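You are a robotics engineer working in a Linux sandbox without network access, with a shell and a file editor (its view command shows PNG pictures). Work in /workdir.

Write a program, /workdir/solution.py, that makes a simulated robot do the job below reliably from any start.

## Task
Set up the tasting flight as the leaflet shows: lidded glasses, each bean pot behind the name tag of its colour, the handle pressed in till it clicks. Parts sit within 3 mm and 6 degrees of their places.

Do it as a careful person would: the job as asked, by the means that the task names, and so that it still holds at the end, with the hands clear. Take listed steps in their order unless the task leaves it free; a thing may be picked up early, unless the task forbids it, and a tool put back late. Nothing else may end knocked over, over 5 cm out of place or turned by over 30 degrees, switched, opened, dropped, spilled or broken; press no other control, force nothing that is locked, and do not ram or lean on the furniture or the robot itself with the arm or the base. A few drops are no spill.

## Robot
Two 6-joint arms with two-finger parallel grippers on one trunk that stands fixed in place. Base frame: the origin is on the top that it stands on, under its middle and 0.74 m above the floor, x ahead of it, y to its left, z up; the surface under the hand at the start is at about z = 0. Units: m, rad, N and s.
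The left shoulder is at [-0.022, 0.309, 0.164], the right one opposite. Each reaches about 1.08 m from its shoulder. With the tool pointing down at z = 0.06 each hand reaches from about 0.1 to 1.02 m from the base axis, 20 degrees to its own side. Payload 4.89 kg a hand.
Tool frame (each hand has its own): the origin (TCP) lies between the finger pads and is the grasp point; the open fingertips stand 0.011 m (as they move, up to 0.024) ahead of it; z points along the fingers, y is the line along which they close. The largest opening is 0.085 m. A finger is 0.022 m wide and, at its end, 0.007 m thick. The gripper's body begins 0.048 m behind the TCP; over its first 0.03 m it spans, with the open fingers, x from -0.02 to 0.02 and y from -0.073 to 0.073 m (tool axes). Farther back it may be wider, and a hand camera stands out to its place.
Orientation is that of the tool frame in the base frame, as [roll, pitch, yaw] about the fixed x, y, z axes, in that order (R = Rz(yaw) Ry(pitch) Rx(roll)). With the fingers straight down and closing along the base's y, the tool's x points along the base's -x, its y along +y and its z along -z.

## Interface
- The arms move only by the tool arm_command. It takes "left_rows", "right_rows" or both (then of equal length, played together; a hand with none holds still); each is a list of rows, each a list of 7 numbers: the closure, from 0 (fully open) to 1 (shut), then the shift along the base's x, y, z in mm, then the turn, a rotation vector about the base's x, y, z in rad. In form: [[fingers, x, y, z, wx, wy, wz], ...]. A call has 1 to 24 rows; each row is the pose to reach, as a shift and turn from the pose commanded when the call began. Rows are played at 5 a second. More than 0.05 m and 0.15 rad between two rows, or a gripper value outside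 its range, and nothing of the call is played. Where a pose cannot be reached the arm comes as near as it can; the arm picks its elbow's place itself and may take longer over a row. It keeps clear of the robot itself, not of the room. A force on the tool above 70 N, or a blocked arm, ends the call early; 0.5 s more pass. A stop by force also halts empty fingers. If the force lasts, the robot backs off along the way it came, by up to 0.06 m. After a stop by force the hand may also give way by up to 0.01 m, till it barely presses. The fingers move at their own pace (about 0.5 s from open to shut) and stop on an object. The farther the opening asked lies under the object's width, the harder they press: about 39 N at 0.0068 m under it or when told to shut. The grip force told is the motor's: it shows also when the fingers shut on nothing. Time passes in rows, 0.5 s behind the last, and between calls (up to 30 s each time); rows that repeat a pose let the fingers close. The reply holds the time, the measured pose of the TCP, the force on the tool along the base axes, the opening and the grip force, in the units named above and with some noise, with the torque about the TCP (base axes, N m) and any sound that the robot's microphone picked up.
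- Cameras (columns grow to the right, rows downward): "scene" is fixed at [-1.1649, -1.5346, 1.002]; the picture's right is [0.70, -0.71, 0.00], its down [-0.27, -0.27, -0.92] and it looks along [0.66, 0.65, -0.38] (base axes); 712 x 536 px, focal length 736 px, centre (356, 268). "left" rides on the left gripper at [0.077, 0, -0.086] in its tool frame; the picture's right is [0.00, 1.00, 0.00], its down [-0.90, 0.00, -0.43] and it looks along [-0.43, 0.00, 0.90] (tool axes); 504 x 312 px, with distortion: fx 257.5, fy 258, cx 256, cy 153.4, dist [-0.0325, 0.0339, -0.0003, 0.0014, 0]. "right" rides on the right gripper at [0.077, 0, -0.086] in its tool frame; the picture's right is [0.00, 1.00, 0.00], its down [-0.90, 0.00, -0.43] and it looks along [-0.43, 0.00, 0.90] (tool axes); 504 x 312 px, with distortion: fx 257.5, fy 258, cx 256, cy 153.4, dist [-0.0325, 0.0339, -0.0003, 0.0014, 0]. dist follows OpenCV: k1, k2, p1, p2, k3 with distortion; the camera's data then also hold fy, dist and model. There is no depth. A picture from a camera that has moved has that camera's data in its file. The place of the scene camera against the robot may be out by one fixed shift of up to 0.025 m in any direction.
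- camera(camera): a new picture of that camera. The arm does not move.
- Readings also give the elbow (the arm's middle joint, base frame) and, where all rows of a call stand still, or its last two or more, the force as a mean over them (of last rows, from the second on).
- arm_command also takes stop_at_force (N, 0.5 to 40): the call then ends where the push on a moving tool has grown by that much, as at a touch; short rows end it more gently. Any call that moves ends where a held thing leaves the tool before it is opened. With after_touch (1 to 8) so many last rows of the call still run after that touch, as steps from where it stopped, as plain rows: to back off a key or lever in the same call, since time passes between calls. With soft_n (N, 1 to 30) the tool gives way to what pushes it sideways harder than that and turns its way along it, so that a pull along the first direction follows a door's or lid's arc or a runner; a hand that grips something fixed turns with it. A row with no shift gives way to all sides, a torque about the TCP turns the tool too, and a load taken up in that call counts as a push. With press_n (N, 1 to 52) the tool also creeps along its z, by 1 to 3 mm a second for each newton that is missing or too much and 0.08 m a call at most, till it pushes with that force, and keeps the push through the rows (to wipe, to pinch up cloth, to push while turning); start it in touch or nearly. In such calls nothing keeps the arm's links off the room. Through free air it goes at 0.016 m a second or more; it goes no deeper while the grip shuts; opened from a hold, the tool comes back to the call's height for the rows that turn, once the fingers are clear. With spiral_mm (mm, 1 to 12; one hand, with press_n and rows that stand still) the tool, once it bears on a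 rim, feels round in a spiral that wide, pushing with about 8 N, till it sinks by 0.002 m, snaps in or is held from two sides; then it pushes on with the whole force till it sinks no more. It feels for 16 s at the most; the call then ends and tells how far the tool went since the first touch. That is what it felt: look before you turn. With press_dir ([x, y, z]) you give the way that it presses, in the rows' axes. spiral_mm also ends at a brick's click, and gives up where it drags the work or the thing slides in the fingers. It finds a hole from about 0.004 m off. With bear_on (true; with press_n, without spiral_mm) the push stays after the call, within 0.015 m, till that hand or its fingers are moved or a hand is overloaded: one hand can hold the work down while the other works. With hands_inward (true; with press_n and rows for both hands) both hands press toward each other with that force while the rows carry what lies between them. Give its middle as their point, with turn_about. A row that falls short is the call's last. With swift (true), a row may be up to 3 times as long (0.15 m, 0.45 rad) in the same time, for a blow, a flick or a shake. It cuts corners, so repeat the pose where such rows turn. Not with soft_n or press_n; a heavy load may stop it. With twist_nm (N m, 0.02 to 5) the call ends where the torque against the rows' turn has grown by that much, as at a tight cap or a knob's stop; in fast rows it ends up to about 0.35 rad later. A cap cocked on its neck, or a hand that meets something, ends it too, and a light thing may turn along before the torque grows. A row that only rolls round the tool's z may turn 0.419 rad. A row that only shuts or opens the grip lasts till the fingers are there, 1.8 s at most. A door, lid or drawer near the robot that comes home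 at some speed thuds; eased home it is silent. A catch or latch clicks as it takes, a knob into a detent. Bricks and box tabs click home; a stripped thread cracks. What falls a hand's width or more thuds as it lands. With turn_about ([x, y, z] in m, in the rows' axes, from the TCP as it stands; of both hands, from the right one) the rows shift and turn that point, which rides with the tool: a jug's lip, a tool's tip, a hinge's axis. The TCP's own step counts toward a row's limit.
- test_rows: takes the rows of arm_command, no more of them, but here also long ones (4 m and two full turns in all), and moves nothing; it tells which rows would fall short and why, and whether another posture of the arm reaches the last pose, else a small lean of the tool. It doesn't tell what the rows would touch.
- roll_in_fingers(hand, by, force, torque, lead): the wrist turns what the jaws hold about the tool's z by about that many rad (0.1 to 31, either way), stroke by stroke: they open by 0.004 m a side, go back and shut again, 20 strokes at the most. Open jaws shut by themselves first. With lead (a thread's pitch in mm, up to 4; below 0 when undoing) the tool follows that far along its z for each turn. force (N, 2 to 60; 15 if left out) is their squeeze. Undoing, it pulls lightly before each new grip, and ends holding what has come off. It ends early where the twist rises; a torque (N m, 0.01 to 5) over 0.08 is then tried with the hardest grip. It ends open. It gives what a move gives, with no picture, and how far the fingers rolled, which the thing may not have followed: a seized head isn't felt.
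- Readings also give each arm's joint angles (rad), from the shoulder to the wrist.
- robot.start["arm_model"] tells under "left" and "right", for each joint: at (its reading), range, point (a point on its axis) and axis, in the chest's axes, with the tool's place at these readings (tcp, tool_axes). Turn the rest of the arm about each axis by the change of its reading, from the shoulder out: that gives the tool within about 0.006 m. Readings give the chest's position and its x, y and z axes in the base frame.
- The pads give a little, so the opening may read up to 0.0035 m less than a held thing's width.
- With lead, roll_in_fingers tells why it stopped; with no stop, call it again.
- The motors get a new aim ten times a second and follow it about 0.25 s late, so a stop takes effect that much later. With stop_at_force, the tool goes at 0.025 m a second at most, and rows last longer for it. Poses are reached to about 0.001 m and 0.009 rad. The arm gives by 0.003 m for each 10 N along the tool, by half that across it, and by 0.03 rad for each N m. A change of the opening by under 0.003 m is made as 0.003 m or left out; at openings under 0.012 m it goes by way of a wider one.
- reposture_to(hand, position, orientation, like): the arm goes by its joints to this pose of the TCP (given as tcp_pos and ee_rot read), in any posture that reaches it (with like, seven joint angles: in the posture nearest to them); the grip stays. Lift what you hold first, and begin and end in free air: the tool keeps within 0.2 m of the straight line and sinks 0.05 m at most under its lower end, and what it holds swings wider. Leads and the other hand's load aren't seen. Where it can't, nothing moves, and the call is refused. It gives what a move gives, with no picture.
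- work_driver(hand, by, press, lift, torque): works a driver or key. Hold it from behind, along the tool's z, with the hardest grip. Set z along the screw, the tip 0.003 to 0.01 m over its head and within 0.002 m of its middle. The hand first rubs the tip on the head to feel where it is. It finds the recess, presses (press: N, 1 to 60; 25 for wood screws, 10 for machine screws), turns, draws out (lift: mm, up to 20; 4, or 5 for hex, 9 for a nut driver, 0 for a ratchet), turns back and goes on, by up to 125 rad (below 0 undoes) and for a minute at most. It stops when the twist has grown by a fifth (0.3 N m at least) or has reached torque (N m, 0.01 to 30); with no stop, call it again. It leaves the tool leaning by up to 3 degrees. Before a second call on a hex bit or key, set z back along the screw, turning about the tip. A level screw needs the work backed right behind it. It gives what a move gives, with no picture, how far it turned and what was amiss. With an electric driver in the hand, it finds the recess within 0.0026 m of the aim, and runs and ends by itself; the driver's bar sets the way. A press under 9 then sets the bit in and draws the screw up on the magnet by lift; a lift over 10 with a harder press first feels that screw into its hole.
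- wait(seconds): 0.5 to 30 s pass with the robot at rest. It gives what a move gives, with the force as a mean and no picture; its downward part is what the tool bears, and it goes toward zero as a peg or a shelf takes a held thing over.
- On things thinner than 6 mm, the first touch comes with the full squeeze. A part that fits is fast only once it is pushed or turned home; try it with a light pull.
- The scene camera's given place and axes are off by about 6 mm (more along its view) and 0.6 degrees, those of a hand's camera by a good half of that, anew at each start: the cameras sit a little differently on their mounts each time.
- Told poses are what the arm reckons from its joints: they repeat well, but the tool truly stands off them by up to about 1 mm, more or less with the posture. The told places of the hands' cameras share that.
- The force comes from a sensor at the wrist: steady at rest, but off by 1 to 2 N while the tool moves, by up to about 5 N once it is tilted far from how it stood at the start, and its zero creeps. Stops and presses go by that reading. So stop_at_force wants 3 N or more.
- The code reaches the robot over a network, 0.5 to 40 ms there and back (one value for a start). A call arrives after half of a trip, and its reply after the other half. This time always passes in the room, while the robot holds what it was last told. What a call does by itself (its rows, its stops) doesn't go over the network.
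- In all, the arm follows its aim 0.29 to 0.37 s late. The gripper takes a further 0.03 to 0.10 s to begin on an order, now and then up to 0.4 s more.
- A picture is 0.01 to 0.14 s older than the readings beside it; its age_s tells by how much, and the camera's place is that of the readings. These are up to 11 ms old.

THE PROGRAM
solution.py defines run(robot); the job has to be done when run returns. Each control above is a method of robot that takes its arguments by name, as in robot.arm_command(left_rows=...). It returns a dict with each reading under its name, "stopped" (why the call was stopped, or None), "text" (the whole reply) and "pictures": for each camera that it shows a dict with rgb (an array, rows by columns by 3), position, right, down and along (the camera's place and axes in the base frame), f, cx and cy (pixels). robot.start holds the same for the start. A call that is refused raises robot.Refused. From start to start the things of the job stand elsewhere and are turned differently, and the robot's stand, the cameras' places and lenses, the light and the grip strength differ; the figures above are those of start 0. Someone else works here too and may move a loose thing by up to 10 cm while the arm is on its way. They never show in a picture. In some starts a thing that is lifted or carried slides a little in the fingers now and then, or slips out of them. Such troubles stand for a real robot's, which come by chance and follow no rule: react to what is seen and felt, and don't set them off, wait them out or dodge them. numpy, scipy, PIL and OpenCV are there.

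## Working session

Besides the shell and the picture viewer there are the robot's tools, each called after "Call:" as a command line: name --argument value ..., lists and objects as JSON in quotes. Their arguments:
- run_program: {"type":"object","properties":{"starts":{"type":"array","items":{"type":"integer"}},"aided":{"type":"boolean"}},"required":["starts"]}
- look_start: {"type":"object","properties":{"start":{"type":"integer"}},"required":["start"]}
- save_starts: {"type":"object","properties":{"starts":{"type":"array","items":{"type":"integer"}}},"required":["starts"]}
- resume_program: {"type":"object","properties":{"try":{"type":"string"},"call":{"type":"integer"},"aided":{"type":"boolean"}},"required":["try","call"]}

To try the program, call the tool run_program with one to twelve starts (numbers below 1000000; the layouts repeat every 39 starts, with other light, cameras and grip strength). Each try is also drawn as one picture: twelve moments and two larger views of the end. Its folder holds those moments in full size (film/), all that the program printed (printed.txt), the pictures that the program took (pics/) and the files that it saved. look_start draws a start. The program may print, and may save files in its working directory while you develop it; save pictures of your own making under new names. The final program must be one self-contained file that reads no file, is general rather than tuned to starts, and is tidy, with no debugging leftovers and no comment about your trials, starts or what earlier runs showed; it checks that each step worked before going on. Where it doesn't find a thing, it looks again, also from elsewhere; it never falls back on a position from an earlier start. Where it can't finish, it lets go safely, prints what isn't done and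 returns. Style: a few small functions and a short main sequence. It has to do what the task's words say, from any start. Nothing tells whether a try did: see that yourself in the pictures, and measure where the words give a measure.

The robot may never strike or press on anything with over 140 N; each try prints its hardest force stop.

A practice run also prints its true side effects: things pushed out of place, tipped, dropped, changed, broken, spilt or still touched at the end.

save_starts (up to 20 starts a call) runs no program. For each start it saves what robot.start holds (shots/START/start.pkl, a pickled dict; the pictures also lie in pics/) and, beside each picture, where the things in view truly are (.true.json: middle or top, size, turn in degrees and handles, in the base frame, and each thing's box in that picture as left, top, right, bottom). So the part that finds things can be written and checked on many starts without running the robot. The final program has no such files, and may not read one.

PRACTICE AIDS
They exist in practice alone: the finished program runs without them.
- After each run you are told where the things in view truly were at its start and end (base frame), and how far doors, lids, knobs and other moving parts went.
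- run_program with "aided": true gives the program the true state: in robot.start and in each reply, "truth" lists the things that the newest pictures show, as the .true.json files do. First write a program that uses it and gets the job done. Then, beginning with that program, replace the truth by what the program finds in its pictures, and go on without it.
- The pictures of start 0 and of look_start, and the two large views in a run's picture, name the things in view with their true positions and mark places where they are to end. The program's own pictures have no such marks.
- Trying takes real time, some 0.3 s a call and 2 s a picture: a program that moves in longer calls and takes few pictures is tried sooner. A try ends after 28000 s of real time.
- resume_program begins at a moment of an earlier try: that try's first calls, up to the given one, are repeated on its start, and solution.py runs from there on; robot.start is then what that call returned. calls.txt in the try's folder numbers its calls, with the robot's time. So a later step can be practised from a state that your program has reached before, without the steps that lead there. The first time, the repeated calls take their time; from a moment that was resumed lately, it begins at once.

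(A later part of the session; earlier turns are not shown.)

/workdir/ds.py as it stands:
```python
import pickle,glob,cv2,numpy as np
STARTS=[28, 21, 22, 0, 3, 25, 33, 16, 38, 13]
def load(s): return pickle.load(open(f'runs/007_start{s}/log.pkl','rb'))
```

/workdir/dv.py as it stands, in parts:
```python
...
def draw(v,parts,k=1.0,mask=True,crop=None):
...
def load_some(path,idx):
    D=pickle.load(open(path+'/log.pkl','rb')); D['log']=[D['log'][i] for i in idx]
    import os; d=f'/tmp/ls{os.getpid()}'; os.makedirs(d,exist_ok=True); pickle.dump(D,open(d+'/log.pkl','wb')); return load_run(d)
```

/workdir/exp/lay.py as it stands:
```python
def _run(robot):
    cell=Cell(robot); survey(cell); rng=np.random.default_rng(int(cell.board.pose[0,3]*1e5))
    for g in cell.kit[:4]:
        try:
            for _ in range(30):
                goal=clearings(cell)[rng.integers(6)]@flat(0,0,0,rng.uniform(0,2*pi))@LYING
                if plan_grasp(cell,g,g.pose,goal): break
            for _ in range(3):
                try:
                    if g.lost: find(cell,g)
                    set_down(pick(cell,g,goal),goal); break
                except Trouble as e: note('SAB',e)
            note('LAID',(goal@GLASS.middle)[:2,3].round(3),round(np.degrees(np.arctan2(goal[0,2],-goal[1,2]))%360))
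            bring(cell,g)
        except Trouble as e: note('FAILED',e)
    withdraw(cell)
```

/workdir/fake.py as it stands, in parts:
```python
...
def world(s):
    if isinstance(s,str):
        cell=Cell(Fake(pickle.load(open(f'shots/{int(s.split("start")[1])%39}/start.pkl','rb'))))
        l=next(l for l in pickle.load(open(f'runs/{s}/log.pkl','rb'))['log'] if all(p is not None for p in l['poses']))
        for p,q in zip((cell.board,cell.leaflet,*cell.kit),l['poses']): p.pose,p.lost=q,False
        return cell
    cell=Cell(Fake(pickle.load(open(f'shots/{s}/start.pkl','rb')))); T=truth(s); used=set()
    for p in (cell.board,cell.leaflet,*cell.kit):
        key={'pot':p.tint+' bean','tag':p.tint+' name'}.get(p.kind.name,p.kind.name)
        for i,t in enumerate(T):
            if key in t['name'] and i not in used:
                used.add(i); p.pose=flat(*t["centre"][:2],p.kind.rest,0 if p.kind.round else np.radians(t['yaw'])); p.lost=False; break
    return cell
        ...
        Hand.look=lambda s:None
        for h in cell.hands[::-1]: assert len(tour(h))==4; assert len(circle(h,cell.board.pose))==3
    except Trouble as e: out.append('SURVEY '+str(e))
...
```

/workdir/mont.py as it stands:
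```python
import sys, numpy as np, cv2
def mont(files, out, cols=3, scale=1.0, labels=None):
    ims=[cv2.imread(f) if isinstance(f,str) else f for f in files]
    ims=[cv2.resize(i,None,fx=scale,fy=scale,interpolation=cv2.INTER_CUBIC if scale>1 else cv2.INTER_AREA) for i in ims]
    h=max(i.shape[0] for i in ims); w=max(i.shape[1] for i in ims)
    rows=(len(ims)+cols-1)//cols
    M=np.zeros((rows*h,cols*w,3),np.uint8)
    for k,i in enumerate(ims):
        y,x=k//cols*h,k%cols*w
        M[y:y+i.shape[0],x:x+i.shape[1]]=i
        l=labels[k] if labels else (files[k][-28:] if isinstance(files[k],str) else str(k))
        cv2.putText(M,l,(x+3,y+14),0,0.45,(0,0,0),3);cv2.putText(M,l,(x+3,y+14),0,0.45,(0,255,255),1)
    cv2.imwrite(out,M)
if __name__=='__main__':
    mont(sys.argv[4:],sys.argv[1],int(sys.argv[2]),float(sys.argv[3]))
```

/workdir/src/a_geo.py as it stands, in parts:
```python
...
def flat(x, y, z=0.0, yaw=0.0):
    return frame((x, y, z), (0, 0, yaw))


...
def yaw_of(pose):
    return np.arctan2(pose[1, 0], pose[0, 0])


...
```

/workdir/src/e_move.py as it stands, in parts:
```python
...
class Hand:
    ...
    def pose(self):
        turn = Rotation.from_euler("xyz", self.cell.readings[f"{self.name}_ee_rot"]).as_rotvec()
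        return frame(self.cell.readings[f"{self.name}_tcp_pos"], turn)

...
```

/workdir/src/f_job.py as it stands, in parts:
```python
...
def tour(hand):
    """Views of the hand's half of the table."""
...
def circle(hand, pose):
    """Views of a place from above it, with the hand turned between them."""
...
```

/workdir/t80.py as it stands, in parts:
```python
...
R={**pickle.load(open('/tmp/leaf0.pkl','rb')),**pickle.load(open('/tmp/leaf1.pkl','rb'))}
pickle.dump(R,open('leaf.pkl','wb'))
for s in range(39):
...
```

```bash
cd /workdir && python3 - <<'E'
s=open('fake.py').read()
s=s.replace("""p.pose,p.lost=q,False
        return cell""","""p.pose,p.lost=q,False
        cell.leaflet.pose=pickle.load(open('leaf.pkl','rb'))['runs/'+s][0]
        tags=[p.pose for p in cell.kit[12:16]]; cell.rack.pose, cell.rack.lost = flat(*np.mean(tags, 0)[:2, 3], 0, yaw_of(tags[0])), False
        return cell""").replace("assert len(tour(h))==4; assert len(circle(h,cell.board.pose))==3","out.append(f'{len(tour(h))}{len(circle(h,cell.board.pose))}')")
open('fake.py','w').write(s)
import pickle
R=pickle.load(open('leaf.pkl','rb')); by={int(r.split('start')[1])%39:r[5:] for r in sorted(R)}
L=[by[s] for s in range(39)]
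open('/tmp/a0','w').write(' '.join(L[:20])); open('/tmp/a1','w').write(' '.join(L[20:]))
E
export OMP_NUM_THREADS=1; (python3 fake.py $(cat /tmp/a0) > /tmp/f0 2>&1 & python3 fake.py $(cat /tmp/a1) > /tmp/f1 2>&1; wait); cat /tmp/f0 /tmp/f1 | sed 's/([0-9][0-9],[34])//g; s/^..._start//'
```

```text
78 43 43 r r-0.15 r l r l l+0.15 l l l-0.15 r l r(9,4) r(9,4) r(9,4) r(9,4) r+0.60 28.2 345
79 43 43 l+0.30 l+0.30 l l l l l l l l-0.15 l-0.15 l l(9,4) l(9,4) l(9,4) r(9,4) r+0.60 24.4 255
80 43 43 l+0.75 l+0.15 l r l l l l l l+0.15 l+0.15 l r(9,4) r(9,4) r(9,4) r(9,4) r+0.60 23.7 294
81 43 43 l l r r r r l l l l+0.15 r r+0.30 r-0.30 r-0.15 r(9,4) r(9,4) r+0.60 24.3 267
82 43 43 r-0.30 l r l l l l l l l-0.15 l-0.15 l r(9,4) r(9,4) r(9,4) r(9,4) r+0.60 23.7 323
83 43 43 l+0.30 r l l l l l l l l-0.15 l-0.15 l r(9,4) r(9,4) r(9,4) r(9,4) r+0.60 22.6 289
84 43 43 r-0.30 l l+0.15 r l l l l l l-0.15 r l-0.15 r(9,4) r(9,4) r(9,4) r(9,4) r+0.60 22.8 339
85 43 43 l r-0.15 r r l l+0.15 l l r r-0.45 r-0.15 r r(9,4) r(9,4) r(9,4) r(9,4) r+0.60 22.9 273
86 43 43 l+0.15 l l l l l l l l l l l r(9,4) r(9,4) r(9,4) r+0.15 r+0.60 22.3 256
48 43 43 l r l+0.30 l l l l l l l+0.15 r+0.15 r+0.15 r(9,4) r(9,4) r(9,4) r+0.15 r+0.60 23.6 310
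49 43 43 l r-0.30 r r l l+0.15 l l l l-0.15 r+0.15 l r(9,4) r(9,4) r(9,4) r(9,4) r+0.60 23.9 319
50 43 43 r r r r l l l l r r+0.15 r+0.15 r+0.30 r(9,4) r(9,4) r(9,4) r(9,4) r+0.60 23.1 287
51 43 43 r-0.15 r-0.15 r-0.30 r r r r l r l-0.15 r-0.15 r-0.30 r(9,4) r(9,4) r(9,4) r(9,4) r+0.60 24.4 320
130 43 43 r r r r r r r l r r-0.60 r+0.15 r+0.45 r(9,4) r(9,4) r(9,4) r(9,4) l+0.60 21.5 298
53 43 43 l+0.30 r r r r l l l l l-0.15 r+0.15 l r(9,4) r(9,4) r(9,4) r(9,4) r+0.60 23.3 320
54 43 43 l r r r-0.30 l l l l r r-0.15 r-0.15 r r(9,4) r(9,4) r(9,4) r(9,4) r+0.60 24.1 269
94 43 43 l+0.75 l l+0.15 l l l l l l l-0.30 l-0.15 l l(9,4) l(9,4) l(9,4) r(9,4) r+0.60 21.7 265
56 43 43 r r r r l l l l r r+0.15 r+0.15 l-0.30 r(9,4) r(9,4) r(9,4) r(9,4) r+0.60 21.3 323
57 43 43 l-0.45 l l+0.15 l l l l l l l l-0.15 l r(9,4) r(9,4) r(9,4) r(9,4) r+0.60 22.2 268
58 43 43 l+0.30 l r-0.15 r l l l l l l+0.15 l+0.15 r r(9,4) r(9,4) r(9,4) r(9,4) r+0.60 22.2 301
59 43 43 l r l l+0.15 l l l l l l-0.30 l-0.15 l+0.15 l(9,4) r(9,4) r(9,4) r(9,4) r+0.60 25.0 292
60 43 43 l+0.15 r r r l l l l l l-0.15 r-0.15 r r(9,4) r(9,4) r(9,4) r(9,4) r+0.60 23.0 270
61 43 43 r-0.15 r r l l l l l l l r r r(9,4) r+0.45 r-0.45 r(9,4) r+0.60 23.6 289
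62 43 43 r r-0.30 r r l+0.15 l l l l l-0.15 l-0.15 l r(9,4) r(9,4) r(9,4) r(9,4) r+0.60 24.4 272
63 43 43 r r r l l l l l l l-0.15 r+0.15 r-0.45 r(9,4) r(9,4) r(9,4) r(9,4) r+0.60 23.7 299
64 43 43 l+0.45 l+0.45 l+0.15 l+0.15 l l l l l l+0.15 r-0.15 l l(9,4) l(9,4) l(9,4) l(9,4) r+0.60 23.7 276
65 43 43 r r r r r l l l l l-0.15 r r-0.60 r(9,4) r(9,4) r(9,4) r(9,4) r+0.60 24.1 289
66 43 43 l+0.15 l-0.45 r r l l l l l l-0.15 l-0.15 l r(9,4) r(9,4) r(9,4) r(9,4) r+0.60 22.9 280
67 43 43 r-0.15 r r r l+0.15 l l l r r-0.15 r-0.15 r r(9,4) r(9,4) r(9,4) r(9,4) r+0.60 22.1 280
68 43 43 l l l+0.15 l l l l l l l-0.15 l-0.15 l r(9,4) r(9,4) r(9,4) r(9,4) r+0.60 22.7 245
108 43 43 l+0.30 l+0.15 l l r-0.15 r r-0.60 r-0.45 r r-0.45 r-0.15 r r(9,4) r(9,4) r(9,4) r+0.15 r+0.60 16.7 261
70 43 43 l r r-0.15 r l l l l l l-0.15 r r-0.30 r(9,4) r(9,4) r(9,4) r(9,4) r+0.60 23.7 277
71 43 43 r r r r-0.15 l l-0.15 l l l r+0.15 r+0.15 l r(9,4) r(9,4) r(9,4) r(9,4) r+0.60 23.8 325
150 43 43 l l l l l l l l r r+0.45 r+0.15 r+0.75 r(9,4) r(9,4) r(9,4) r(9,4) l+0.60 22.1 268
112 43 43 r r r r l l l+0.15 l r l-0.15 r r-0.45 r(9,4) r(9,4) r(9,4) r(9,4) r+0.60 22.0 305
113 43 43 l-0.30 l+0.30 l+0.15 l+0.15 l l l l l l+0.15 l+0.15 l l(9,4) l(9,4) l(9,4) l(9,4) r+0.60 23.8 271
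75 43 43 l+0.45 l l l l l l l l l-0.15 l-0.15 l r(9,4) r(9,4) r(9,4) r(9,4) r+0.60 22.7 251
115 43 43 r r r r l l l l r l-0.15 r+0.30 l-0.30 r(9,4) r(9,4) r(9,4) r(9,4) r+0.60 22.0 362
77 43 43 l l l l l l l l l l l r-0.15 r(9,4) r(9,4) r(9,4) r+0.15 l+0.60 22.0 257
```

Call:
run_program --starts '[3912,3934,3900,3932,3926,3933,3930,3925,3913,3916,3923,3927]'

```text
start 3912: the program ran to its end; ended at 863 s after 616 calls; force stops 0; side effects: none; picture: runs/033_start3912/film.png
truly, at the start (base frame, m): flight board middle [0.271, -0.045, 0.011], turned -79.0 degrees; tasting glass middle [0.095, 0.062, 0.03], turned -89.0 degrees; aroma lid middle [0.251, 0.245, 0.014], turned 23.0 degrees; red bean pot middle [0.321, -0.279, 0.016], turned -88.0 degrees; red name tag middle [0.399, -0.338, 0.023], turned -77.0 degrees; orange name tag middle [0.453, -0.325, 0.023], turned -77.0 degrees; aroma lid middle [0.339, 0.221, 0.014], turned -90.0 degrees; purple bean pot middle [0.321, -0.367, 0.016], turned 10.0 degrees; purple name tag middle [0.384, -0.275, 0.023], turned -77.0 degrees; aroma lid middle [0.347, 0.337, 0.014], turned -73.0 degrees; green bean pot middle [0.237, -0.336, 0.016], turned 107.0 degrees; green name tag middle [0.439, -0.263, 0.023], turned -77.0 degrees; carry handle middle [0.385, 0.0, 0.085], turned -77.0 degrees
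truly, at the end (base frame, m): flight board middle [0.268, -0.053, 0.011], turned -80.0 degrees; tasting glass middle [0.309, -0.081, 0.042], turned 116.0 degrees; aroma lid middle [0.297, -0.012, 0.079], turned 19.0 degrees; red bean pot middle [0.232, 0.048, 0.029], turned -92.0 degrees; red name tag middle [0.196, 0.042, 0.03], turned -80.0 degrees; tasting glass middle [0.284, 0.058, 0.042], turned -98.0 degrees; aroma lid middle [0.284, 0.058, 0.079], turned -87.0 degrees; orange bean pot middle [0.244, -0.021, 0.029], turned 97.0 degrees; orange name tag middle [0.209, -0.027, 0.03], turned -80.0 degrees; tasting glass middle [0.297, -0.012, 0.042], turned -55.0 degrees; aroma lid middle [0.309, -0.08, 0.079], turned 18.0 degrees; purple bean pot middle [0.257, -0.09, 0.029], turned 174.0 degrees; purple name tag middle [0.22, -0.097, 0.03], turned -80.0 degrees; tasting glass middle [0.322, -0.149, 0.042], turned -104.0 degrees; aroma lid middle [0.322, -0.149, 0.079], turned -123.0 degrees; green bean pot middle [0.269, -0.159, 0.029], turned -130.0 degrees
[466 p70] TROUBLE orange pot the orange pot is not where it was
[836 p123] PRESSED snap [ 0.1029  0.422  -1.3833] [-9.0, -5.1, 53.4]
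The tasting flight is set up.
left 0 real 1324 cpu 60 sim 863.3

start 3934: the program ran to its end; ended at 760 s after 579 calls; force stops 0; side effects: none; picture: runs/033_start3934/film.png
truly, at the start (base frame, m): flight board middle [0.233, -0.069, 0.011], turned -98.0 degrees; tasting glass middle [0.078, 0.169, 0.03], turned -78.0 degrees; aroma lid middle [0.303, 0.213, 0.014], turned 175.0 degrees; red bean pot middle [0.321, -0.287, 0.016], turned -77.0 degrees; red name tag middle [0.429, -0.349, 0.023], turned -75.0 degrees; tasting glass middle [0.021, 0.236, 0.03], turned -62.0 degrees; aroma lid middle [0.253, 0.285, 0.014], turned -54.0 degrees; orange name tag middle [0.483, -0.334, 0.023], turned -75.0 degrees; tasting glass middle [0.166, 0.174, 0.03], turned -71.0 degrees; aroma lid middle [0.38, 0.257, 0.014], turned -85.0 degrees; purple bean pot middle [0.364, -0.392, 0.016], turned 74.0 degrees; purple name tag middle [0.413, -0.287, 0.023], turned -75.0 degrees; tasting glass middle [0.12, 0.258, 0.03], turned -52.0 degrees; aroma lid middle [0.347, 0.347, 0.014], turned 68.0 degrees; green bean pot middle [0.193, -0.385, 0.016], turned 87.0 degrees; green name tag middle [0.467, -0.273, 0.023], turned -75.0 degrees
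truly, at the end (base frame, m): flight board middle [0.229, -0.074, 0.011], turned -100.0 degrees; tasting glass middle [0.257, -0.114, 0.042], turned -44.0 degrees; aroma lid middle [0.258, -0.114, 0.079], turned 97.0 degrees; red bean pot middle [0.231, 0.032, 0.029], turned -90.0 degrees; red name tag middle [0.194, 0.039, 0.03], turned -100.0 degrees; tasting glass middle [0.283, 0.023, 0.042], turned -152.0 degrees; aroma lid middle [0.27, -0.046, 0.079], turned -110.0 degrees; orange bean pot middle [0.218, -0.037, 0.029], turned 68.0 degrees; orange name tag middle [0.181, -0.029, 0.03], turned -101.0 degrees; tasting glass middle [0.245, -0.184, 0.042], turned -81.0 degrees; aroma lid middle [0.283, 0.022, 0.079], turned -127.0 degrees; purple bean pot middle [0.205, -0.106, 0.029], turned 68.0 degrees; purple name tag middle [0.17, -0.098, 0.03], turned -101.0 degrees; tasting glass middle [0.27, -0.046, 0.042], turned -62.0 degrees; aroma lid middle [0.245, -0.184, 0.079], turned -30.0 degrees; green bean pot middle [0.193, -0.174, 0.029], turned -134.0 degrees
[637 p102] SLID purple tag 4.13
[737 p119] PRESSED snap [ 0.637  -0.0605 -1.8833] [-10.6, -8.8, 52.7]
The tasting flight is set up.
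left 0 real 1189 cpu 54 sim 760.3

start 3900: the program ran to its end; ended at 786 s after 595 calls; force stops 0; side effects: none; picture: runs/033_start3900/film.png
truly, at the start (base frame, m): flight board middle [0.265, -0.008, 0.011], turned -85.0 degrees; tasting glass middle [0.051, 0.136, 0.03], turned -73.0 degrees; aroma lid middle [0.323, 0.249, 0.014], turned -71.0 degrees; red bean pot middle [0.314, -0.233, 0.016], turned 20.0 degrees; red name tag middle [0.397, -0.296, 0.023], turned -79.0 degrees; tasting glass middle [0.118, 0.209, 0.03], turned -98.0 degrees; aroma lid middle [0.211, 0.334, 0.014], turned -63.0 degrees; orange bean pot middle [0.159, -0.183, 0.016], turned -51.0 degrees; orange name tag middle [0.452, -0.286, 0.023], turned -79.0 degrees; tasting glass middle [0.123, 0.287, 0.03], turned -64.0 degrees; aroma lid middle [0.384, 0.299, 0.014], turned -79.0 degrees; purple name tag middle [0.385, -0.233, 0.023], turned -79.0 degrees; tasting glass middle [0.239, 0.232, 0.03], turned -67.0 degrees; aroma lid middle [0.352, 0.407, 0.014], turned -84.0 degrees; green name tag middle [0.44, -0.223, 0.023], turned -79.0 degrees; carry handle middle [0.396, 0.042, 0.085], turned -79.0 degrees
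truly, at the end (base frame, m): flight board middle [0.265, -0.008, 0.011], turned -85.0 degrees; tasting glass middle [0.304, -0.039, 0.042], turned -67.0 degrees; aroma lid middle [0.304, -0.039, 0.079], turned 136.0 degrees; red bean pot middle [0.238, 0.095, 0.029], turned 48.0 degrees; red name tag middle [0.202, 0.092, 0.03], turned -85.0 degrees; tasting glass middle [0.292, 0.1, 0.042], turned -122.0 degrees; aroma lid middle [0.292, 0.1, 0.079], turned -125.0 degrees; orange bean pot middle [0.245, 0.025, 0.029], turned 28.0 degrees; orange name tag middle [0.208, 0.023, 0.03], turned -85.0 degrees; tasting glass middle [0.31, -0.11, 0.042], turned -88.0 degrees; aroma lid middle [0.298, 0.031, 0.079], turned -165.0 degrees; purple bean pot middle [0.251, -0.044, 0.029], turned 13.0 degrees; purple name tag middle [0.215, -0.047, 0.03], turned -85.0 degrees; tasting glass middle [0.298, 0.031, 0.042], turned -47.0 degrees; aroma lid middle [0.31, -0.109, 0.079], turned 176.0 degrees; green bean pot middle [0.258, -0.114, 0.029], turned 151.0 degrees
[762 p119] PRESSED snap [ 0.2894  0.404  -2.0833] [-6.9, -6.8, 51.4]
The tasting flight is set up.
left 0 real 1178 cpu 57 sim 785.8

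start 3932: the program ran to its end; ended at 789 s after 587 calls; force stops 0; side effects: none; picture: runs/033_start3932/film.png
truly, at the start (base frame, m): flight board middle [0.291, -0.012, 0.011], turned 103.0 degrees; tasting glass middle [0.117, 0.198, 0.03], turned -69.0 degrees; aroma lid middle [0.355, 0.244, 0.014], turned -70.0 degrees; red bean pot middle [0.349, -0.267, 0.016], turned -78.0 degrees; red name tag middle [0.446, -0.298, 0.023], turned -78.0 degrees; tasting glass middle [0.164, 0.323, 0.03], turned -64.0 degrees; aroma lid middle [0.326, 0.371, 0.014], turned 98.0 degrees; orange bean pot middle [0.271, -0.27, 0.016], turned -12.0 degrees; orange name tag middle [0.5, -0.287, 0.023], turned -78.0 degrees; tasting glass middle [0.279, 0.232, 0.03], turned -67.0 degrees; aroma lid middle [0.424, 0.297, 0.014], turned -78.0 degrees; purple bean pot middle [0.356, -0.32, 0.016], turned -9.0 degrees; purple name tag middle [0.433, -0.235, 0.023], turned -78.0 degrees; tasting glass middle [0.236, 0.368, 0.03], turned -76.0 degrees; aroma lid middle [0.417, 0.366, 0.014], turned -76.0 degrees; green name tag middle [0.487, -0.224, 0.023], turned -78.0 degrees
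truly, at the end (base frame, m): flight board middle [0.291, -0.012, 0.011], turned 103.0 degrees; tasting glass middle [0.264, -0.055, 0.042], turned -55.0 degrees; aroma lid middle [0.264, -0.055, 0.079], turned -87.0 degrees; red bean pot middle [0.332, -0.111, 0.029], turned 3.0 degrees; aroma lid middle [0.247, 0.013, 0.079], turned 14.0 degrees; orange bean pot middle [0.316, -0.043, 0.029], turned 2.0 degrees; purple bean pot middle [0.3, 0.026, 0.029], turned 12.0 degrees; tasting glass middle [0.247, 0.013, 0.042], turned -69.0 degrees; aroma lid middle [0.232, 0.082, 0.079], turned -160.0 degrees; green bean pot middle [0.283, 0.094, 0.029], turned -44.0 degrees; carry handle middle [0.256, -0.021, 0.087], turned -77.0 degrees
[762 p119] PRESSED snap [-0.2302 -0.0197 -1.3833] [-8.7, -9.0, 51.7]
The tasting flight is set up.
left 0 real 1196 cpu 56 sim 788.6

start 3926: the program ran to its end; ended at 774 s after 603 calls; force stops 0; side effects: none; picture: runs/033_start3926/film.png
truly, at the start (base frame, m): flight board middle [0.304, -0.048, 0.011], turned -75.0 degrees; tasting glass middle [0.176, 0.174, 0.03], turned -98.0 degrees; aroma lid middle [0.307, 0.214, 0.014], turned -54.0 degrees; red bean pot middle [0.347, -0.266, 0.016], turned 124.0 degrees; red name tag middle [0.432, -0.32, 0.023], turned -78.0 degrees; tasting glass middle [0.035, 0.23, 0.03], turned -82.0 degrees; orange bean pot middle [0.24, -0.289, 0.016], turned -52.0 degrees; orange name tag middle [0.487, -0.309, 0.023], turned -78.0 degrees; tasting glass middle [0.171, 0.257, 0.03], turned -92.0 degrees; aroma lid middle [0.437, 0.277, 0.014], turned -53.0 degrees; purple bean pot middle [0.344, -0.377, 0.016], turned 43.0 degrees; purple name tag middle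 [0.418, -0.258, 0.023], turned -78.0 degrees; aroma lid middle [0.416, 0.361, 0.014], turned -171.0 degrees; green bean pot middle [0.179, -0.381, 0.016], turned 55.0 degrees; green name tag middle [0.473, -0.246, 0.023], turned -78.0 degrees; carry handle middle [0.425, 0.017, 0.085], turned -78.0 degrees
truly, at the end (base frame, m): flight board middle [0.304, -0.048, 0.011], turned -75.0 degrees; tasting glass middle [0.366, -0.141, 0.042], turned 142.0 degrees; aroma lid middle [0.348, -0.074, 0.079], turned -85.0 degrees; red bean pot middle [0.26, 0.049, 0.029], turned 172.0 degrees; tasting glass middle [0.312, 0.062, 0.042], turned -119.0 degrees; aroma lid middle [0.33, -0.006, 0.079], turned 121.0 degrees; orange bean pot middle [0.279, -0.019, 0.029], turned 49.0 degrees; tasting glass middle [0.33, -0.005, 0.042], turned -100.0 degrees; aroma lid middle [0.365, -0.141, 0.079], turned -101.0 degrees; purple name tag middle [0.261, -0.095, 0.03], turned -75.0 degrees; tasting glass middle [0.348, -0.073, 0.042], turned -150.0 degrees; aroma lid middle [0.312, 0.063, 0.079], turned 135.0 degrees; green name tag middle [0.279, -0.163, 0.03], turned -75.0 degrees; carry handle middle [0.339, -0.039, 0.087], turned -75.0 degrees
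[300 p47] TROUBLE lid the lid slipped out of the fingers
[459 p78] SLID orange pot 3.19
[522 p86] TROUBLE green pot the green pot is not where it was
[747 p127] PRESSED snap [-0.0785  0.5924 -1.6833] [-8.4, -5.2, 52.5]
The tasting flight is set up.
left 0 real 1184 cpu 58 sim 773.8

start 3933: the program ran to its end; ended at 1207 s after 830 calls; force stops 0; side effects: none; picture: runs/033_start3933/film.png
truly, at the start (base frame, m): flight board middle [0.222, -0.203, 0.011], turned 171.0 degrees; tasting glass middle [0.236, 0.035, 0.03], turned -123.0 degrees; aroma lid middle [0.356, 0.117, 0.014], turned -123.0 degrees; red bean pot middle [0.368, -0.347, 0.016], turned -75.0 degrees; red name tag middle [0.397, -0.534, 0.023], turned -93.0 degrees; tasting glass middle [0.149, 0.129, 0.03], turned -76.0 degrees; aroma lid middle [0.448, 0.04, 0.014], turned -114.0 degrees; orange bean pot middle [0.22, -0.352, 0.016], turned -109.0 degrees; orange name tag middle [0.453, -0.536, 0.023], turned -93.0 degrees; tasting glass middle [0.278, -0.048, 0.03], turned -72.0 degrees; aroma lid middle [0.536, 0.032, 0.014], turned -84.0 degrees; purple bean pot middle [0.312, -0.511, 0.016], turned -176.0 degrees; purple name tag middle [0.4, -0.47, 0.023], turned -93.0 degrees; tasting glass middle [0.358, 0.021, 0.03], turned -93.0 degrees; aroma lid middle [0.513, 0.134, 0.014], turned -147.0 degrees; green bean pot middle [0.145, -0.495, 0.016], turned 78.0 degrees
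truly, at the end (base frame, m): flight board middle [0.219, -0.2, 0.011], turned 171.0 degrees; tasting glass middle [0.317, -0.251, 0.042], turned -132.0 degrees; aroma lid middle [0.179, -0.231, 0.079], turned -116.0 degrees; red bean pot middle [0.325, -0.198, 0.029], turned 13.0 degrees; red name tag middle [0.331, -0.162, 0.03], turned 171.0 degrees; aroma lid middle [0.109, -0.22, 0.079], turned -138.0 degrees; orange bean pot middle [0.256, -0.188, 0.029], turned -23.0 degrees; orange name tag middle [0.261, -0.152, 0.03], turned 171.0 degrees; tasting glass middle [0.11, -0.22, 0.042], turned -58.0 degrees; aroma lid middle [0.316, -0.251, 0.079], turned -142.0 degrees; purple bean pot middle [0.186, -0.178, 0.029], turned -66.0 degrees; purple name tag middle [0.192, -0.141, 0.03], turned 171.0 degrees; tasting glass middle [0.247, -0.24, 0.042], turned -79.0 degrees; aroma lid middle [0.248, -0.241, 0.079], turned -147.0 degrees; green bean pot middle [0.117, -0.167, 0.029], turned -161.0 degrees; green name tag middle [0.122, -0.131, 0.03], turned -8.0 degrees
[136 p21] TROUBLE glass the glass is not where it was
[630 p110] TROUBLE green tag the green tag slipped out of the fingers
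[655 p116] STAND [ 0.57 -0.2   0.  ] True 4.28
[703 p116] TROUBLE green tag the green tag slipped out of the fingers
[726 p122] STAND [0.3859 0.1259 0.0035] False 3.74
[815 p128] STAND [ 0.36 -0.04  0.  ] True 2.42
[912 p134] STAND [ 0.57   -0.22    0.0035] False 4.85
[1010 p140] STAND [ 0.3  -0.37  0.  ] True 2.61
[1183 p158] PRESSED snap [-0.4259 -0.892  -1.6833] [-5.1, 12.6, 52.6]
The tasting flight is set up.
left 0 real 1762 cpu 139 sim 1206.5

start 3930: the program ran to its end; ended at 673 s after 552 calls; force stops 0; side effects: none; picture: runs/033_start3930/film.png
truly, at the start (base frame, m): flight board middle [0.247, 0.219, 0.011], turned -5.0 degrees; tasting glass middle [0.291, 0.366, 0.03], turned -88.0 degrees; aroma lid middle [0.445, 0.331, 0.014], turned -98.0 degrees; red bean pot middle [0.289, -0.108, 0.016], turned -68.0 degrees; red name tag middle [0.352, -0.252, 0.023], turned -97.0 degrees; tasting glass middle [0.236, 0.474, 0.03], turned -128.0 degrees; aroma lid middle [0.451, 0.443, 0.014], turned -106.0 degrees; orange bean pot middle [0.098, -0.028, 0.016], turned -22.0 degrees; orange name tag middle [0.408, -0.259, 0.023], turned -97.0 degrees; tasting glass middle [0.371, 0.349, 0.03], turned -80.0 degrees; aroma lid middle [0.532, 0.328, 0.014], turned 63.0 degrees; purple bean pot middle [0.253, -0.282, 0.016], turned 166.0 degrees; purple name tag middle [0.36, -0.189, 0.023], turned -97.0 degrees; tasting glass middle [0.377, 0.455, 0.03], turned -103.0 degrees; aroma lid middle [0.561, 0.409, 0.014], turned -70.0 degrees; green bean pot middle [0.236, -0.172, 0.016], turned 62.0 degrees
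truly, at the end (base frame, m): flight board middle [0.247, 0.219, 0.011], turned -5.0 degrees; tasting glass middle [0.215, 0.258, 0.042], turned -124.0 degrees; aroma lid middle [0.355, 0.245, 0.079], turned -111.0 degrees; red bean pot middle [0.141, 0.212, 0.029], turned -17.0 degrees; red name tag middle [0.137, 0.176, 0.03], turned -5.0 degrees; tasting glass middle [0.145, 0.265, 0.042], turned 152.0 degrees; aroma lid middle [0.146, 0.265, 0.079], turned -43.0 degrees; orange bean pot middle [0.21, 0.205, 0.029], turned -96.0 degrees; orange name tag middle [0.207, 0.169, 0.03], turned -6.0 degrees; tasting glass middle [0.285, 0.252, 0.042], turned -56.0 degrees; aroma lid middle [0.216, 0.258, 0.079], turned 73.0 degrees; purple bean pot middle [0.28, 0.199, 0.029], turned 28.0 degrees; purple name tag middle [0.276, 0.162, 0.03], turned -6.0 degrees; tasting glass middle [0.355, 0.246, 0.042], turned -131.0 degrees; aroma lid middle [0.285, 0.252, 0.079], turned -52.0 degrees; green bean pot middle [0.35, 0.192, 0.029], turned 123.0 degrees
[650 p119] PRESSED snap [-0.4952  0.1722 -1.6833] [-6.8, -9.4, 51.1]
The tasting flight is set up.
left 0 real 1072 cpu 50 sim 673.2

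start 3925: the program ran to its end; ended at 893 s after 668 calls; force stops 0; side effects: none; picture: runs/033_start3925/film.png
truly, at the start (base frame, m): flight board middle [0.184, 0.199, 0.011], turned 10.0 degrees; tasting glass middle [0.227, 0.407, 0.03], turned -70.0 degrees; aroma lid middle [0.395, 0.392, 0.014], turned -81.0 degrees; red bean pot middle [0.354, -0.055, 0.016], turned -116.0 degrees; red name tag middle [0.453, -0.168, 0.023], turned -82.0 degrees; tasting glass middle [0.21, 0.487, 0.03], turned -84.0 degrees; aroma lid middle [0.383, 0.483, 0.014], turned -76.0 degrees; orange bean pot middle [0.251, -0.135, 0.016], turned -38.0 degrees; orange name tag middle [0.508, -0.16, 0.023], turned -82.0 degrees; tasting glass middle [0.308, 0.395, 0.03], turned -82.0 degrees; aroma lid middle [0.474, 0.419, 0.014], turned -88.0 degrees; purple bean pot middle [0.397, -0.217, 0.016], turned 39.0 degrees; purple name tag middle [0.443, -0.104, 0.023], turned -82.0 degrees; tasting glass middle [0.306, 0.481, 0.03], turned -72.0 degrees; aroma lid middle [0.352, 0.577, 0.014], turned -107.0 degrees; green bean pot middle [0.187, -0.217, 0.016], turned 65.0 degrees
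truly, at the end (base frame, m): flight board middle [0.184, 0.2, 0.011], turned 9.0 degrees; tasting glass middle [0.074, 0.218, 0.042], turned -127.0 degrees; aroma lid middle [0.213, 0.24, 0.079], turned -124.0 degrees; red bean pot middle [0.084, 0.166, 0.029], turned -162.0 degrees; red name tag middle [0.089, 0.129, 0.03], turned 9.0 degrees; tasting glass middle [0.213, 0.241, 0.042], turned -90.0 degrees; aroma lid middle [0.144, 0.228, 0.079], turned -127.0 degrees; orange bean pot middle [0.153, 0.178, 0.029], turned -26.0 degrees; orange name tag middle [0.158, 0.141, 0.03], turned 9.0 degrees; tasting glass middle [0.281, 0.253, 0.042], turned -109.0 degrees; aroma lid middle [0.074, 0.217, 0.079], turned -109.0 degrees; purple bean pot middle [0.221, 0.189, 0.029], turned 133.0 degrees; purple name tag middle [0.228, 0.152, 0.03], turned 10.0 degrees; tasting glass middle [0.144, 0.229, 0.042], turned -91.0 degrees; aroma lid middle [0.281, 0.252, 0.079], turned -157.0 degrees; green bean pot middle [0.291, 0.2, 0.029], turned 62.0 degrees
[136 p22] TROUBLE glass the glass slipped out of the fingers
[161 p28] STAND [0.27 0.07 0.  ] True 2.3
[299 p40] SLID glass 2.69
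[474 p75] TROUBLE red pot the red pot slipped out of the fingers
[589 p93] SLID purple pot 3.22
[870 p134] PRESSED snap [ 0.3683  0.5062 -2.2833] [-3.3, -12.1, 52.5]
The tasting flight is set up.
left 0 real 1368 cpu 66 sim 893.3

start 3913: the program ran to its end; ended at 852 s after 636 calls; force stops 0; side effects: none; picture: runs/033_start3913/film.png
truly, at the start (base frame, m): flight board middle [0.261, -0.106, 0.011], turned 68.0 degrees; tasting glass middle [0.155, 0.133, 0.03], turned -116.0 degrees; aroma lid middle [0.36, 0.141, 0.014], turned -71.0 degrees; red bean pot middle [0.334, -0.364, 0.016], turned -144.0 degrees; red name tag middle [0.399, -0.434, 0.023], turned -88.0 degrees; tasting glass middle [0.117, 0.239, 0.03], turned -80.0 degrees; aroma lid middle [0.35, 0.263, 0.014], turned -71.0 degrees; orange name tag middle [0.454, -0.432, 0.023], turned -88.0 degrees; tasting glass middle [0.285, 0.143, 0.03], turned -96.0 degrees; aroma lid middle [0.507, 0.075, 0.014], turned -70.0 degrees; purple bean pot middle [0.325, -0.443, 0.016], turned 108.0 degrees; purple name tag middle [0.396, -0.37, 0.023], turned -88.0 degrees; tasting glass middle [0.238, 0.274, 0.03], turned -96.0 degrees; aroma lid middle [0.457, 0.283, 0.014], turned -60.0 degrees; green bean pot middle [0.203, -0.478, 0.016], turned 45.0 degrees; green name tag middle [0.452, -0.368, 0.023], turned -88.0 degrees
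truly, at the end (base frame, m): flight board middle [0.261, -0.107, 0.011], turned 68.0 degrees; tasting glass middle [0.214, -0.127, 0.042], turned -144.0 degrees; aroma lid middle [0.24, -0.062, 0.079], turned -71.0 degrees; red bean pot middle [0.238, -0.211, 0.029], turned -169.0 degrees; red name tag middle [0.272, -0.225, 0.03], turned 68.0 degrees; tasting glass middle [0.24, -0.062, 0.042], turned -102.0 degrees; aroma lid middle [0.189, -0.192, 0.079], turned -105.0 degrees; orange bean pot middle [0.263, -0.147, 0.029], turned -101.0 degrees; orange name tag middle [0.298, -0.159, 0.03], turned 68.0 degrees; tasting glass middle [0.266, 0.003, 0.042], turned -73.0 degrees; aroma lid middle [0.214, -0.127, 0.079], turned 16.0 degrees; purple bean pot middle [0.29, -0.082, 0.029], turned 95.0 degrees; purple name tag middle [0.324, -0.095, 0.03], turned 68.0 degrees; tasting glass middle [0.188, -0.192, 0.042], turned -125.0 degrees; aroma lid middle [0.267, 0.004, 0.079], turned -165.0 degrees; green bean pot middle [0.316, -0.016, 0.029], turned 10.0 degrees
[76 p14] NOT FOUND green pot
[432 p72] TROUBLE orange pot the right hand did not arrive: the way is out of reach
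[435 p72] TROUBLE orange pot the right hand did not arrive: the way is out of reach
[464 p74] TROUBLE orange pot the orange pot is not where it was
[824 p127] PRESSED snap [ 0.6135 -0.3139 -2.1833] [-7.1, 11.3, 52.3]
The tasting flight is set up.
left 0 real 1306 cpu 64 sim 851.7

start 3916: the program ran to its end; ended at 708 s after 557 calls; force stops 0; side effects: none; picture: runs/033_start3916/film.png
truly, at the start (base frame, m): flight board middle [0.315, 0.138, 0.011], turned -95.0 degrees; tasting glass middle [0.272, 0.407, 0.03], turned -133.0 degrees; aroma lid middle [0.446, 0.358, 0.014], turned -86.0 degrees; red bean pot middle [0.272, -0.1, 0.016], turned -122.0 degrees; red name tag middle [0.326, -0.197, 0.023], turned -100.0 degrees; tasting glass middle [0.17, 0.478, 0.03], turned -135.0 degrees; aroma lid middle [0.41, 0.522, 0.014], turned -125.0 degrees; orange name tag middle [0.381, -0.207, 0.023], turned -100.0 degrees; tasting glass middle [0.363, 0.374, 0.03], turned -116.0 degrees; aroma lid middle [0.542, 0.355, 0.014], turned -87.0 degrees; purple bean pot middle [0.264, -0.179, 0.016], turned 2.0 degrees; purple name tag middle [0.338, -0.134, 0.023], turned -100.0 degrees; tasting glass middle [0.312, 0.508, 0.03], turned -89.0 degrees; aroma lid middle [0.482, 0.455, 0.014], turned -81.0 degrees; green name tag middle [0.393, -0.144, 0.023], turned -100.0 degrees; carry handle middle [0.447, 0.119, 0.085], turned -100.0 degrees
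truly, at the end (base frame, m): flight board middle [0.315, 0.137, 0.011], turned -95.0 degrees; tasting glass middle [0.354, 0.169, 0.042], turned 147.0 degrees; aroma lid middle [0.353, 0.17, 0.079], turned -150.0 degrees; red bean pot middle [0.306, 0.244, 0.029], turned -98.0 degrees; red name tag middle [0.27, 0.246, 0.03], turned -95.0 degrees; tasting glass middle [0.359, 0.239, 0.042], turned 85.0 degrees; aroma lid middle [0.342, 0.029, 0.079], turned 148.0 degrees; orange bean pot middle [0.3, 0.174, 0.029], turned 136.0 degrees; orange name tag middle [0.264, 0.176, 0.03], turned -95.0 degrees; tasting glass middle [0.348, 0.1, 0.042], turned 150.0 degrees; aroma lid middle [0.348, 0.099, 0.079], turned -144.0 degrees; purple bean pot middle [0.295, 0.104, 0.029], turned 11.0 degrees; purple name tag middle [0.258, 0.106, 0.03], turned -94.0 degrees; tasting glass middle [0.343, 0.03, 0.042], turned 162.0 degrees; aroma lid middle [0.359, 0.239, 0.079], turned -93.0 degrees; green bean pot middle [0.289, 0.034, 0.029], turned 142.0 degrees
[680 p120] PRESSED snap [-0.3595  0.514  -1.4833] [-6.4, -9.5, 50.4]
The tasting flight is set up.
left 0 real 1125 cpu 54 sim 708.5

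start 3923: the program ran to its end; ended at 772 s after 576 calls; force stops 0; side effects: none; picture: runs/033_start3923/film.png
truly, at the start (base frame, m): flight board middle [0.329, 0.063, 0.011], turned -85.0 degrees; tasting glass middle [0.088, 0.215, 0.03], turned -56.0 degrees; aroma lid middle [0.356, 0.328, 0.014], turned -83.0 degrees; red bean pot middle [0.224, -0.108, 0.016], turned -93.0 degrees; red name tag middle [0.419, -0.232, 0.023], turned -84.0 degrees; aroma lid middle [0.354, 0.4, 0.014], turned -84.0 degrees; orange bean pot middle [0.283, -0.168, 0.016], turned 109.0 degrees; orange name tag middle [0.475, -0.226, 0.023], turned -84.0 degrees; tasting glass middle [0.294, 0.291, 0.03], turned -86.0 degrees; aroma lid middle [0.472, 0.368, 0.014], turned -92.0 degrees; purple bean pot middle [0.336, -0.219, 0.016], turned 36.0 degrees; purple name tag middle [0.412, -0.169, 0.023], turned -84.0 degrees; tasting glass middle [0.193, 0.286, 0.03], turned -113.0 degrees; green bean pot middle [0.236, -0.251, 0.016], turned 56.0 degrees; green name tag middle [0.468, -0.162, 0.023], turned -84.0 degrees; carry handle middle [0.445, 0.105, 0.085], turned -84.0 degrees
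truly, at the end (base frame, m): flight board middle [0.327, 0.064, 0.011], turned -85.0 degrees; tasting glass middle [0.359, 0.101, 0.042], turned -72.0 degrees; aroma lid middle [0.366, 0.032, 0.079], turned 162.0 degrees; red bean pot middle [0.3, 0.166, 0.029], turned -75.0 degrees; red name tag middle [0.264, 0.164, 0.03], turned -85.0 degrees; tasting glass middle [0.353, 0.171, 0.042], turned 78.0 degrees; aroma lid middle [0.373, -0.038, 0.079], turned -145.0 degrees; orange bean pot middle [0.306, 0.097, 0.029], turned -168.0 degrees; orange name tag middle [0.27, 0.094, 0.03], turned -84.0 degrees; tasting glass middle [0.373, -0.038, 0.042], turned -110.0 degrees; aroma lid middle [0.352, 0.172, 0.079], turned -132.0 degrees; purple bean pot middle [0.313, 0.027, 0.029], turned 70.0 degrees; purple name tag middle [0.277, 0.024, 0.03], turned -85.0 degrees; tasting glass middle [0.367, 0.032, 0.042], turned 170.0 degrees; aroma lid middle [0.359, 0.102, 0.079], turned 154.0 degrees; green bean pot middle [0.32, -0.042, 0.029], turned 129.0 degrees
[231 p33] TROUBLE glass the glass is not where it was
[744 p122] PRESSED snap [ 0.0475  0.4861 -1.8833] [-9.1, -9.1, 52.4]
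The tasting flight is set up.
left 0 real 1155 cpu 59 sim 771.6

start 3927: the program ran to its end; ended at 794 s after 613 calls; force stops 0; side effects: none; picture: runs/033_start3927/film.png
truly, at the start (base frame, m): flight board middle [0.315, 0.038, 0.011], turned -93.0 degrees; tasting glass middle [0.215, 0.233, 0.03], turned -98.0 degrees; aroma lid middle [0.405, 0.333, 0.014], turned -69.0 degrees; red bean pot middle [0.317, -0.186, 0.016], turned -108.0 degrees; red name tag middle [0.379, -0.263, 0.023], turned -96.0 degrees; tasting glass middle [0.205, 0.427, 0.03], turned -86.0 degrees; aroma lid middle [0.464, 0.418, 0.014], turned -82.0 degrees; orange bean pot middle [0.127, -0.151, 0.016], turned -80.0 degrees; orange name tag middle [0.434, -0.269, 0.023], turned -96.0 degrees; tasting glass middle [0.243, 0.319, 0.03], turned -112.0 degrees; aroma lid middle [0.528, 0.281, 0.014], turned -96.0 degrees; purple bean pot middle [0.269, -0.253, 0.016], turned 6.0 degrees; purple name tag middle [0.385, -0.2, 0.023], turned -96.0 degrees; tasting glass middle [0.313, 0.415, 0.03], turned -97.0 degrees; aroma lid middle [0.543, 0.422, 0.014], turned -97.0 degrees; green bean pot middle [0.111, -0.204, 0.016], turned 168.0 degrees
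truly, at the end (base frame, m): flight board middle [0.315, 0.038, 0.011], turned -93.0 degrees; tasting glass middle [0.346, -0.069, 0.042], turned -147.0 degrees; aroma lid middle [0.353, 0.07, 0.079], turned -162.0 degrees; red bean pot middle [0.303, 0.143, 0.029], turned -63.0 degrees; red name tag middle [0.267, 0.145, 0.03], turned -93.0 degrees; tasting glass middle [0.356, 0.14, 0.042], turned 105.0 degrees; aroma lid middle [0.349, 0.001, 0.079], turned 177.0 degrees; orange bean pot middle [0.3, 0.073, 0.029], turned 22.0 degrees; orange name tag middle [0.263, 0.075, 0.03], turned -93.0 degrees; tasting glass middle [0.349, 0.001, 0.042], turned -108.0 degrees; aroma lid middle [0.356, 0.141, 0.079], turned -137.0 degrees; purple bean pot middle [0.296, 0.004, 0.029], turned 60.0 degrees; purple name tag middle [0.259, 0.005, 0.03], turned -93.0 degrees; tasting glass middle [0.353, 0.07, 0.042], turned 169.0 degrees; aroma lid middle [0.346, -0.069, 0.079], turned -161.0 degrees; green bean pot middle [0.292, -0.066, 0.029], turned -122.0 degrees
[574 p97] SLID orange tag 16.2
[577 p97] TROUBLE orange tag the right hand met nothing on its way down
[588 p99] TROUBLE orange tag the right hand met nothing on its way down
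[767 p129] PRESSED snap [-0.5338  0.8847 -2.0833] [-9.0, -5.4, 52.7]
The tasting flight is set up.
left 0 real 1232 cpu 58 sim 794.5
```

```bash
cd /workdir; sed -n '/p93\]/,/p103\]/p' runs/033_start3927/notes.txt | cut -c1-170; sed -n '/p110\] TR/,/p143\]/p' runs/033_start3933/notes.txt | grep -v search | cut -c1-170;  sed -n '/p72\]/,/p78\]/p' runs/033_start3913/notes.txt | cut -c1-170; cat > t81.py <<'E'
from dv import *
V=load_some('runs/033_start3927',[94,95,96])
cv2.imwrite('v/a81.png',np.hstack([draw(v,[v.load],2,mask=False,crop=(v.load.pose[:3,3]+[0,0,.015],170)) for v in V]))
E
python3 t81.py
```

```text
[555 p93] confirm orange tag 0.934 [-1.2892  0.9146] 0.00318 [ 0.4352 -0.2696  0.1281 -1.672   0.002 ]
[559 p94] confirm orange tag 0.73 [-0.8696  0.5283] -0.000215 [ 0.4337 -0.2686  0.0509 -1.672   0.002 ]
[562 p94] shut 0.004 [ 0.1368  0.0435 -0.5595] [-0.0021 -0.0014  0.0018]
[565 p95] load 0.729 [-0.7142  0.4708  0.    ] 0.734 [-0.6986  0.5054 -0.0759]
[570 p96] load 0.689 [-0.4412  0.2294  0.    ] 0.715 [ -0.4958   0.0337 -15.9256]
[570 p96] board 0.863 [-0.3484  0.3601] -0.00105
[574 p97] load 0.665 [0.0909 0.4385 0.    ] 0.74 [ -0.0239  -0.0575 -16.1716]
[574 p97] SLID orange tag 16.2
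[574 p97] board 0.785 [-0.4156 -0.0224] -0.000444
[577 p97] TROUBLE orange tag the right hand met nothing on its way down
[580 p98] load 0.745 [0.3627 0.0091 0.    ] 0.745 [0.3605 0.0258 0.8042]
[580 p98] board 0.857 [ 0.5883 -0.2362] 0.00156
[584 p99] load 0.813 [-0.01    0.0185  0.    ] 0.811 [-0.0328 -0.2058 -9.044 ]
[584 p99] board 0.804 [-0.3133  0.0343] -0.00114
[588 p99] TROUBLE orange tag the right hand met nothing on its way down
[603 p99] down [ 0.5095 -0.1909 -5.0744] [-0.0004 -0.004   0.005 ] [ 0.4347 -0.2692  0.064  -1.665   0.002 ]
[617 p102] search orange tag 0.793 [ 0.4337 -0.2679  0.023 ] [(0.0), (0.0), (0.06), (0.15), (0.28), (0.79)]
[627 p103] confirm orange tag 0.893 [-0.3053 -0.3995] -0.00546 [ 0.4336 -0.2676  0.1282 -1.67    0.003 ]
[630 p110] TROUBLE green tag the green tag slipped out of the fingers
[643 p113] fallen 0.942 0.972 [ 0.3312 -0.3772  0.0037] [ 0.0294 -0.9995 -0.0087] 1.28
[655 p116] fallen 0.957 0.97 [ 0.3311 -0.3775  0.003 ] [ 0.02   -0.9992 -0.0342] 1.28
[655 p116] STAND [ 0.57 -0.2   0.  ] True 4.28
[694 p116] shut 0.0441 [-0.3282  0.0394  1.0618] [0.0073 0.0009 0.0019]
[703 p116] TROUBLE green tag the green tag slipped out of the fingers
[715 p119] fallen 0.961 0.964 [0.0721 0.1961 0.0022] [ 0.0147 -0.9989 -0.0436] 0.25
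[726 p122] fallen 0.95 0.96 [0.0722 0.196  0.0024] [ 0.0106 -0.9994 -0.0331] 0.249
[726 p122] STAND [0.3859 0.1259 0.0035] False 3.74
[774 p122] shut 0.0441 [ 0.3604 -0.3252  0.1917] [-0.0021  0.0001 -0.0064]
[788 p122] down [ 0.2416 -0.3584  0.0006] [-0.004  -0.0039 -0.0058] [ 0.3941  0.1341  0.0239 -2.3562  0.    ]
[804 p125] fallen 0.968 0.976 [0.4004 0.1394 0.0028] [-0.0103 -0.9999 -0.0017] -0.79
[815 p128] fallen 0.964 0.972 [0.4004 0.1393 0.003 ] [-0.0104 -0.9999 -0.013 ] -0.791
[815 p128] STAND [ 0.36 -0.04  0.  ] True 2.42
[850 p128] shut 0.0441 [-0.0616  0.7402  0.7064] [ 0.0027  0.0027 -0.0072]
[865 p128] down [-0.1159  0.2159  1.29  ] [ 0.0031 -0.0006 -0.0027] [ 0.3445 -0.0245  0.0417  2.3562 -0.7508]
[867 p128] sunk [ 0.1841 -0.1841  1.09  ]
[884 p128] spiral  [-0.1159  0.9159  0.99  ] [-2.   0.1  7.1]
[900 p131] fallen 0.962 0.962 [ 0.3741 -0.0535  0.0023] [-0.0034 -1.     -0.0073] -2.37
[912 p134] fallen 0.96 0.962 [ 0.3741 -0.0534  0.0022] [-0.0071 -0.9997 -0.0215] -2.37
[912 p134] STAND [ 0.57   -0.22    0.0035] False 4.85
[965 p134] shut 0.0441 [-0.2438  0.2075 -0.0083] [-0.0061 -0.0009  0.0077]
[983 p134] down [ 0.7    -0.1809  0.9985] [-0.003   0.0016  0.0058] [ 0.57   -0.2083  0.0237 -1.5708  0.    ]
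[1000 p137] fallen 0.971 0.975 [ 0.57   -0.2     0.0028] [-0.0251 -0.9997  0.0013] -0.00214
[1010 p140] fallen 0.971 0.976 [ 0.57   -0.2     0.0028] [-0.0154 -0.9999  0.0065] -0.00216
[1010 p140] STAND [ 0.3  -0.37  0.  ] True 2.61
[1038 p140] shut 0.0441 [0.2734 0.3553 0.2615] [ 0.001  -0.0014  0.0012]
[1055 p140] down [ 0.5371 -0.0371  0.4093] [ 0.0018 -0.0071  0.0049] [ 0.3163 -0.3863  0.0364  2.3562  1.0508]
[1072 p143] fallen 0.309 0.662 [ 0.2949 -0.3639  0.02  ] [ 0.0306 -0.5099 -0.8597] 0.795
[432 p72] board 0.902 [0.2692 0.0196] -0.00209
[432 p72] check red pot 0.808 [-0.2203  0.2756]
[432 p72] TROUBLE orange pot the right hand did not arrive: the way is out of reach
[435 p72] TROUBLE orange pot the right hand did not arrive: the way is out of reach
[460 p73] confirm orange pot 0.621 [0.9874 1.6101] 0 [ 0.1593 -0.3551  0.1208  0.5247 -0.449 ]
[464 p74] confirm orange pot 0.344 [-1.4709 -0.8991] 0 [ 0.1594 -0.3544  0.0431  0.5247 -0.449 ]
[464 p74] TROUBLE orange pot the orange pot is not where it was
[478 p77] search orange pot 0.653 [ 0.1552 -0.3571  0.016 ] [(0.21), (0.25), (0.28), (0.28), (0.33), (0.65)]
[482 p78] confirm orange pot 0.841 [-0.2943  0.0944] 0 [ 0.1634 -0.3504  0.1204 -2.4832  0.75  ]
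```

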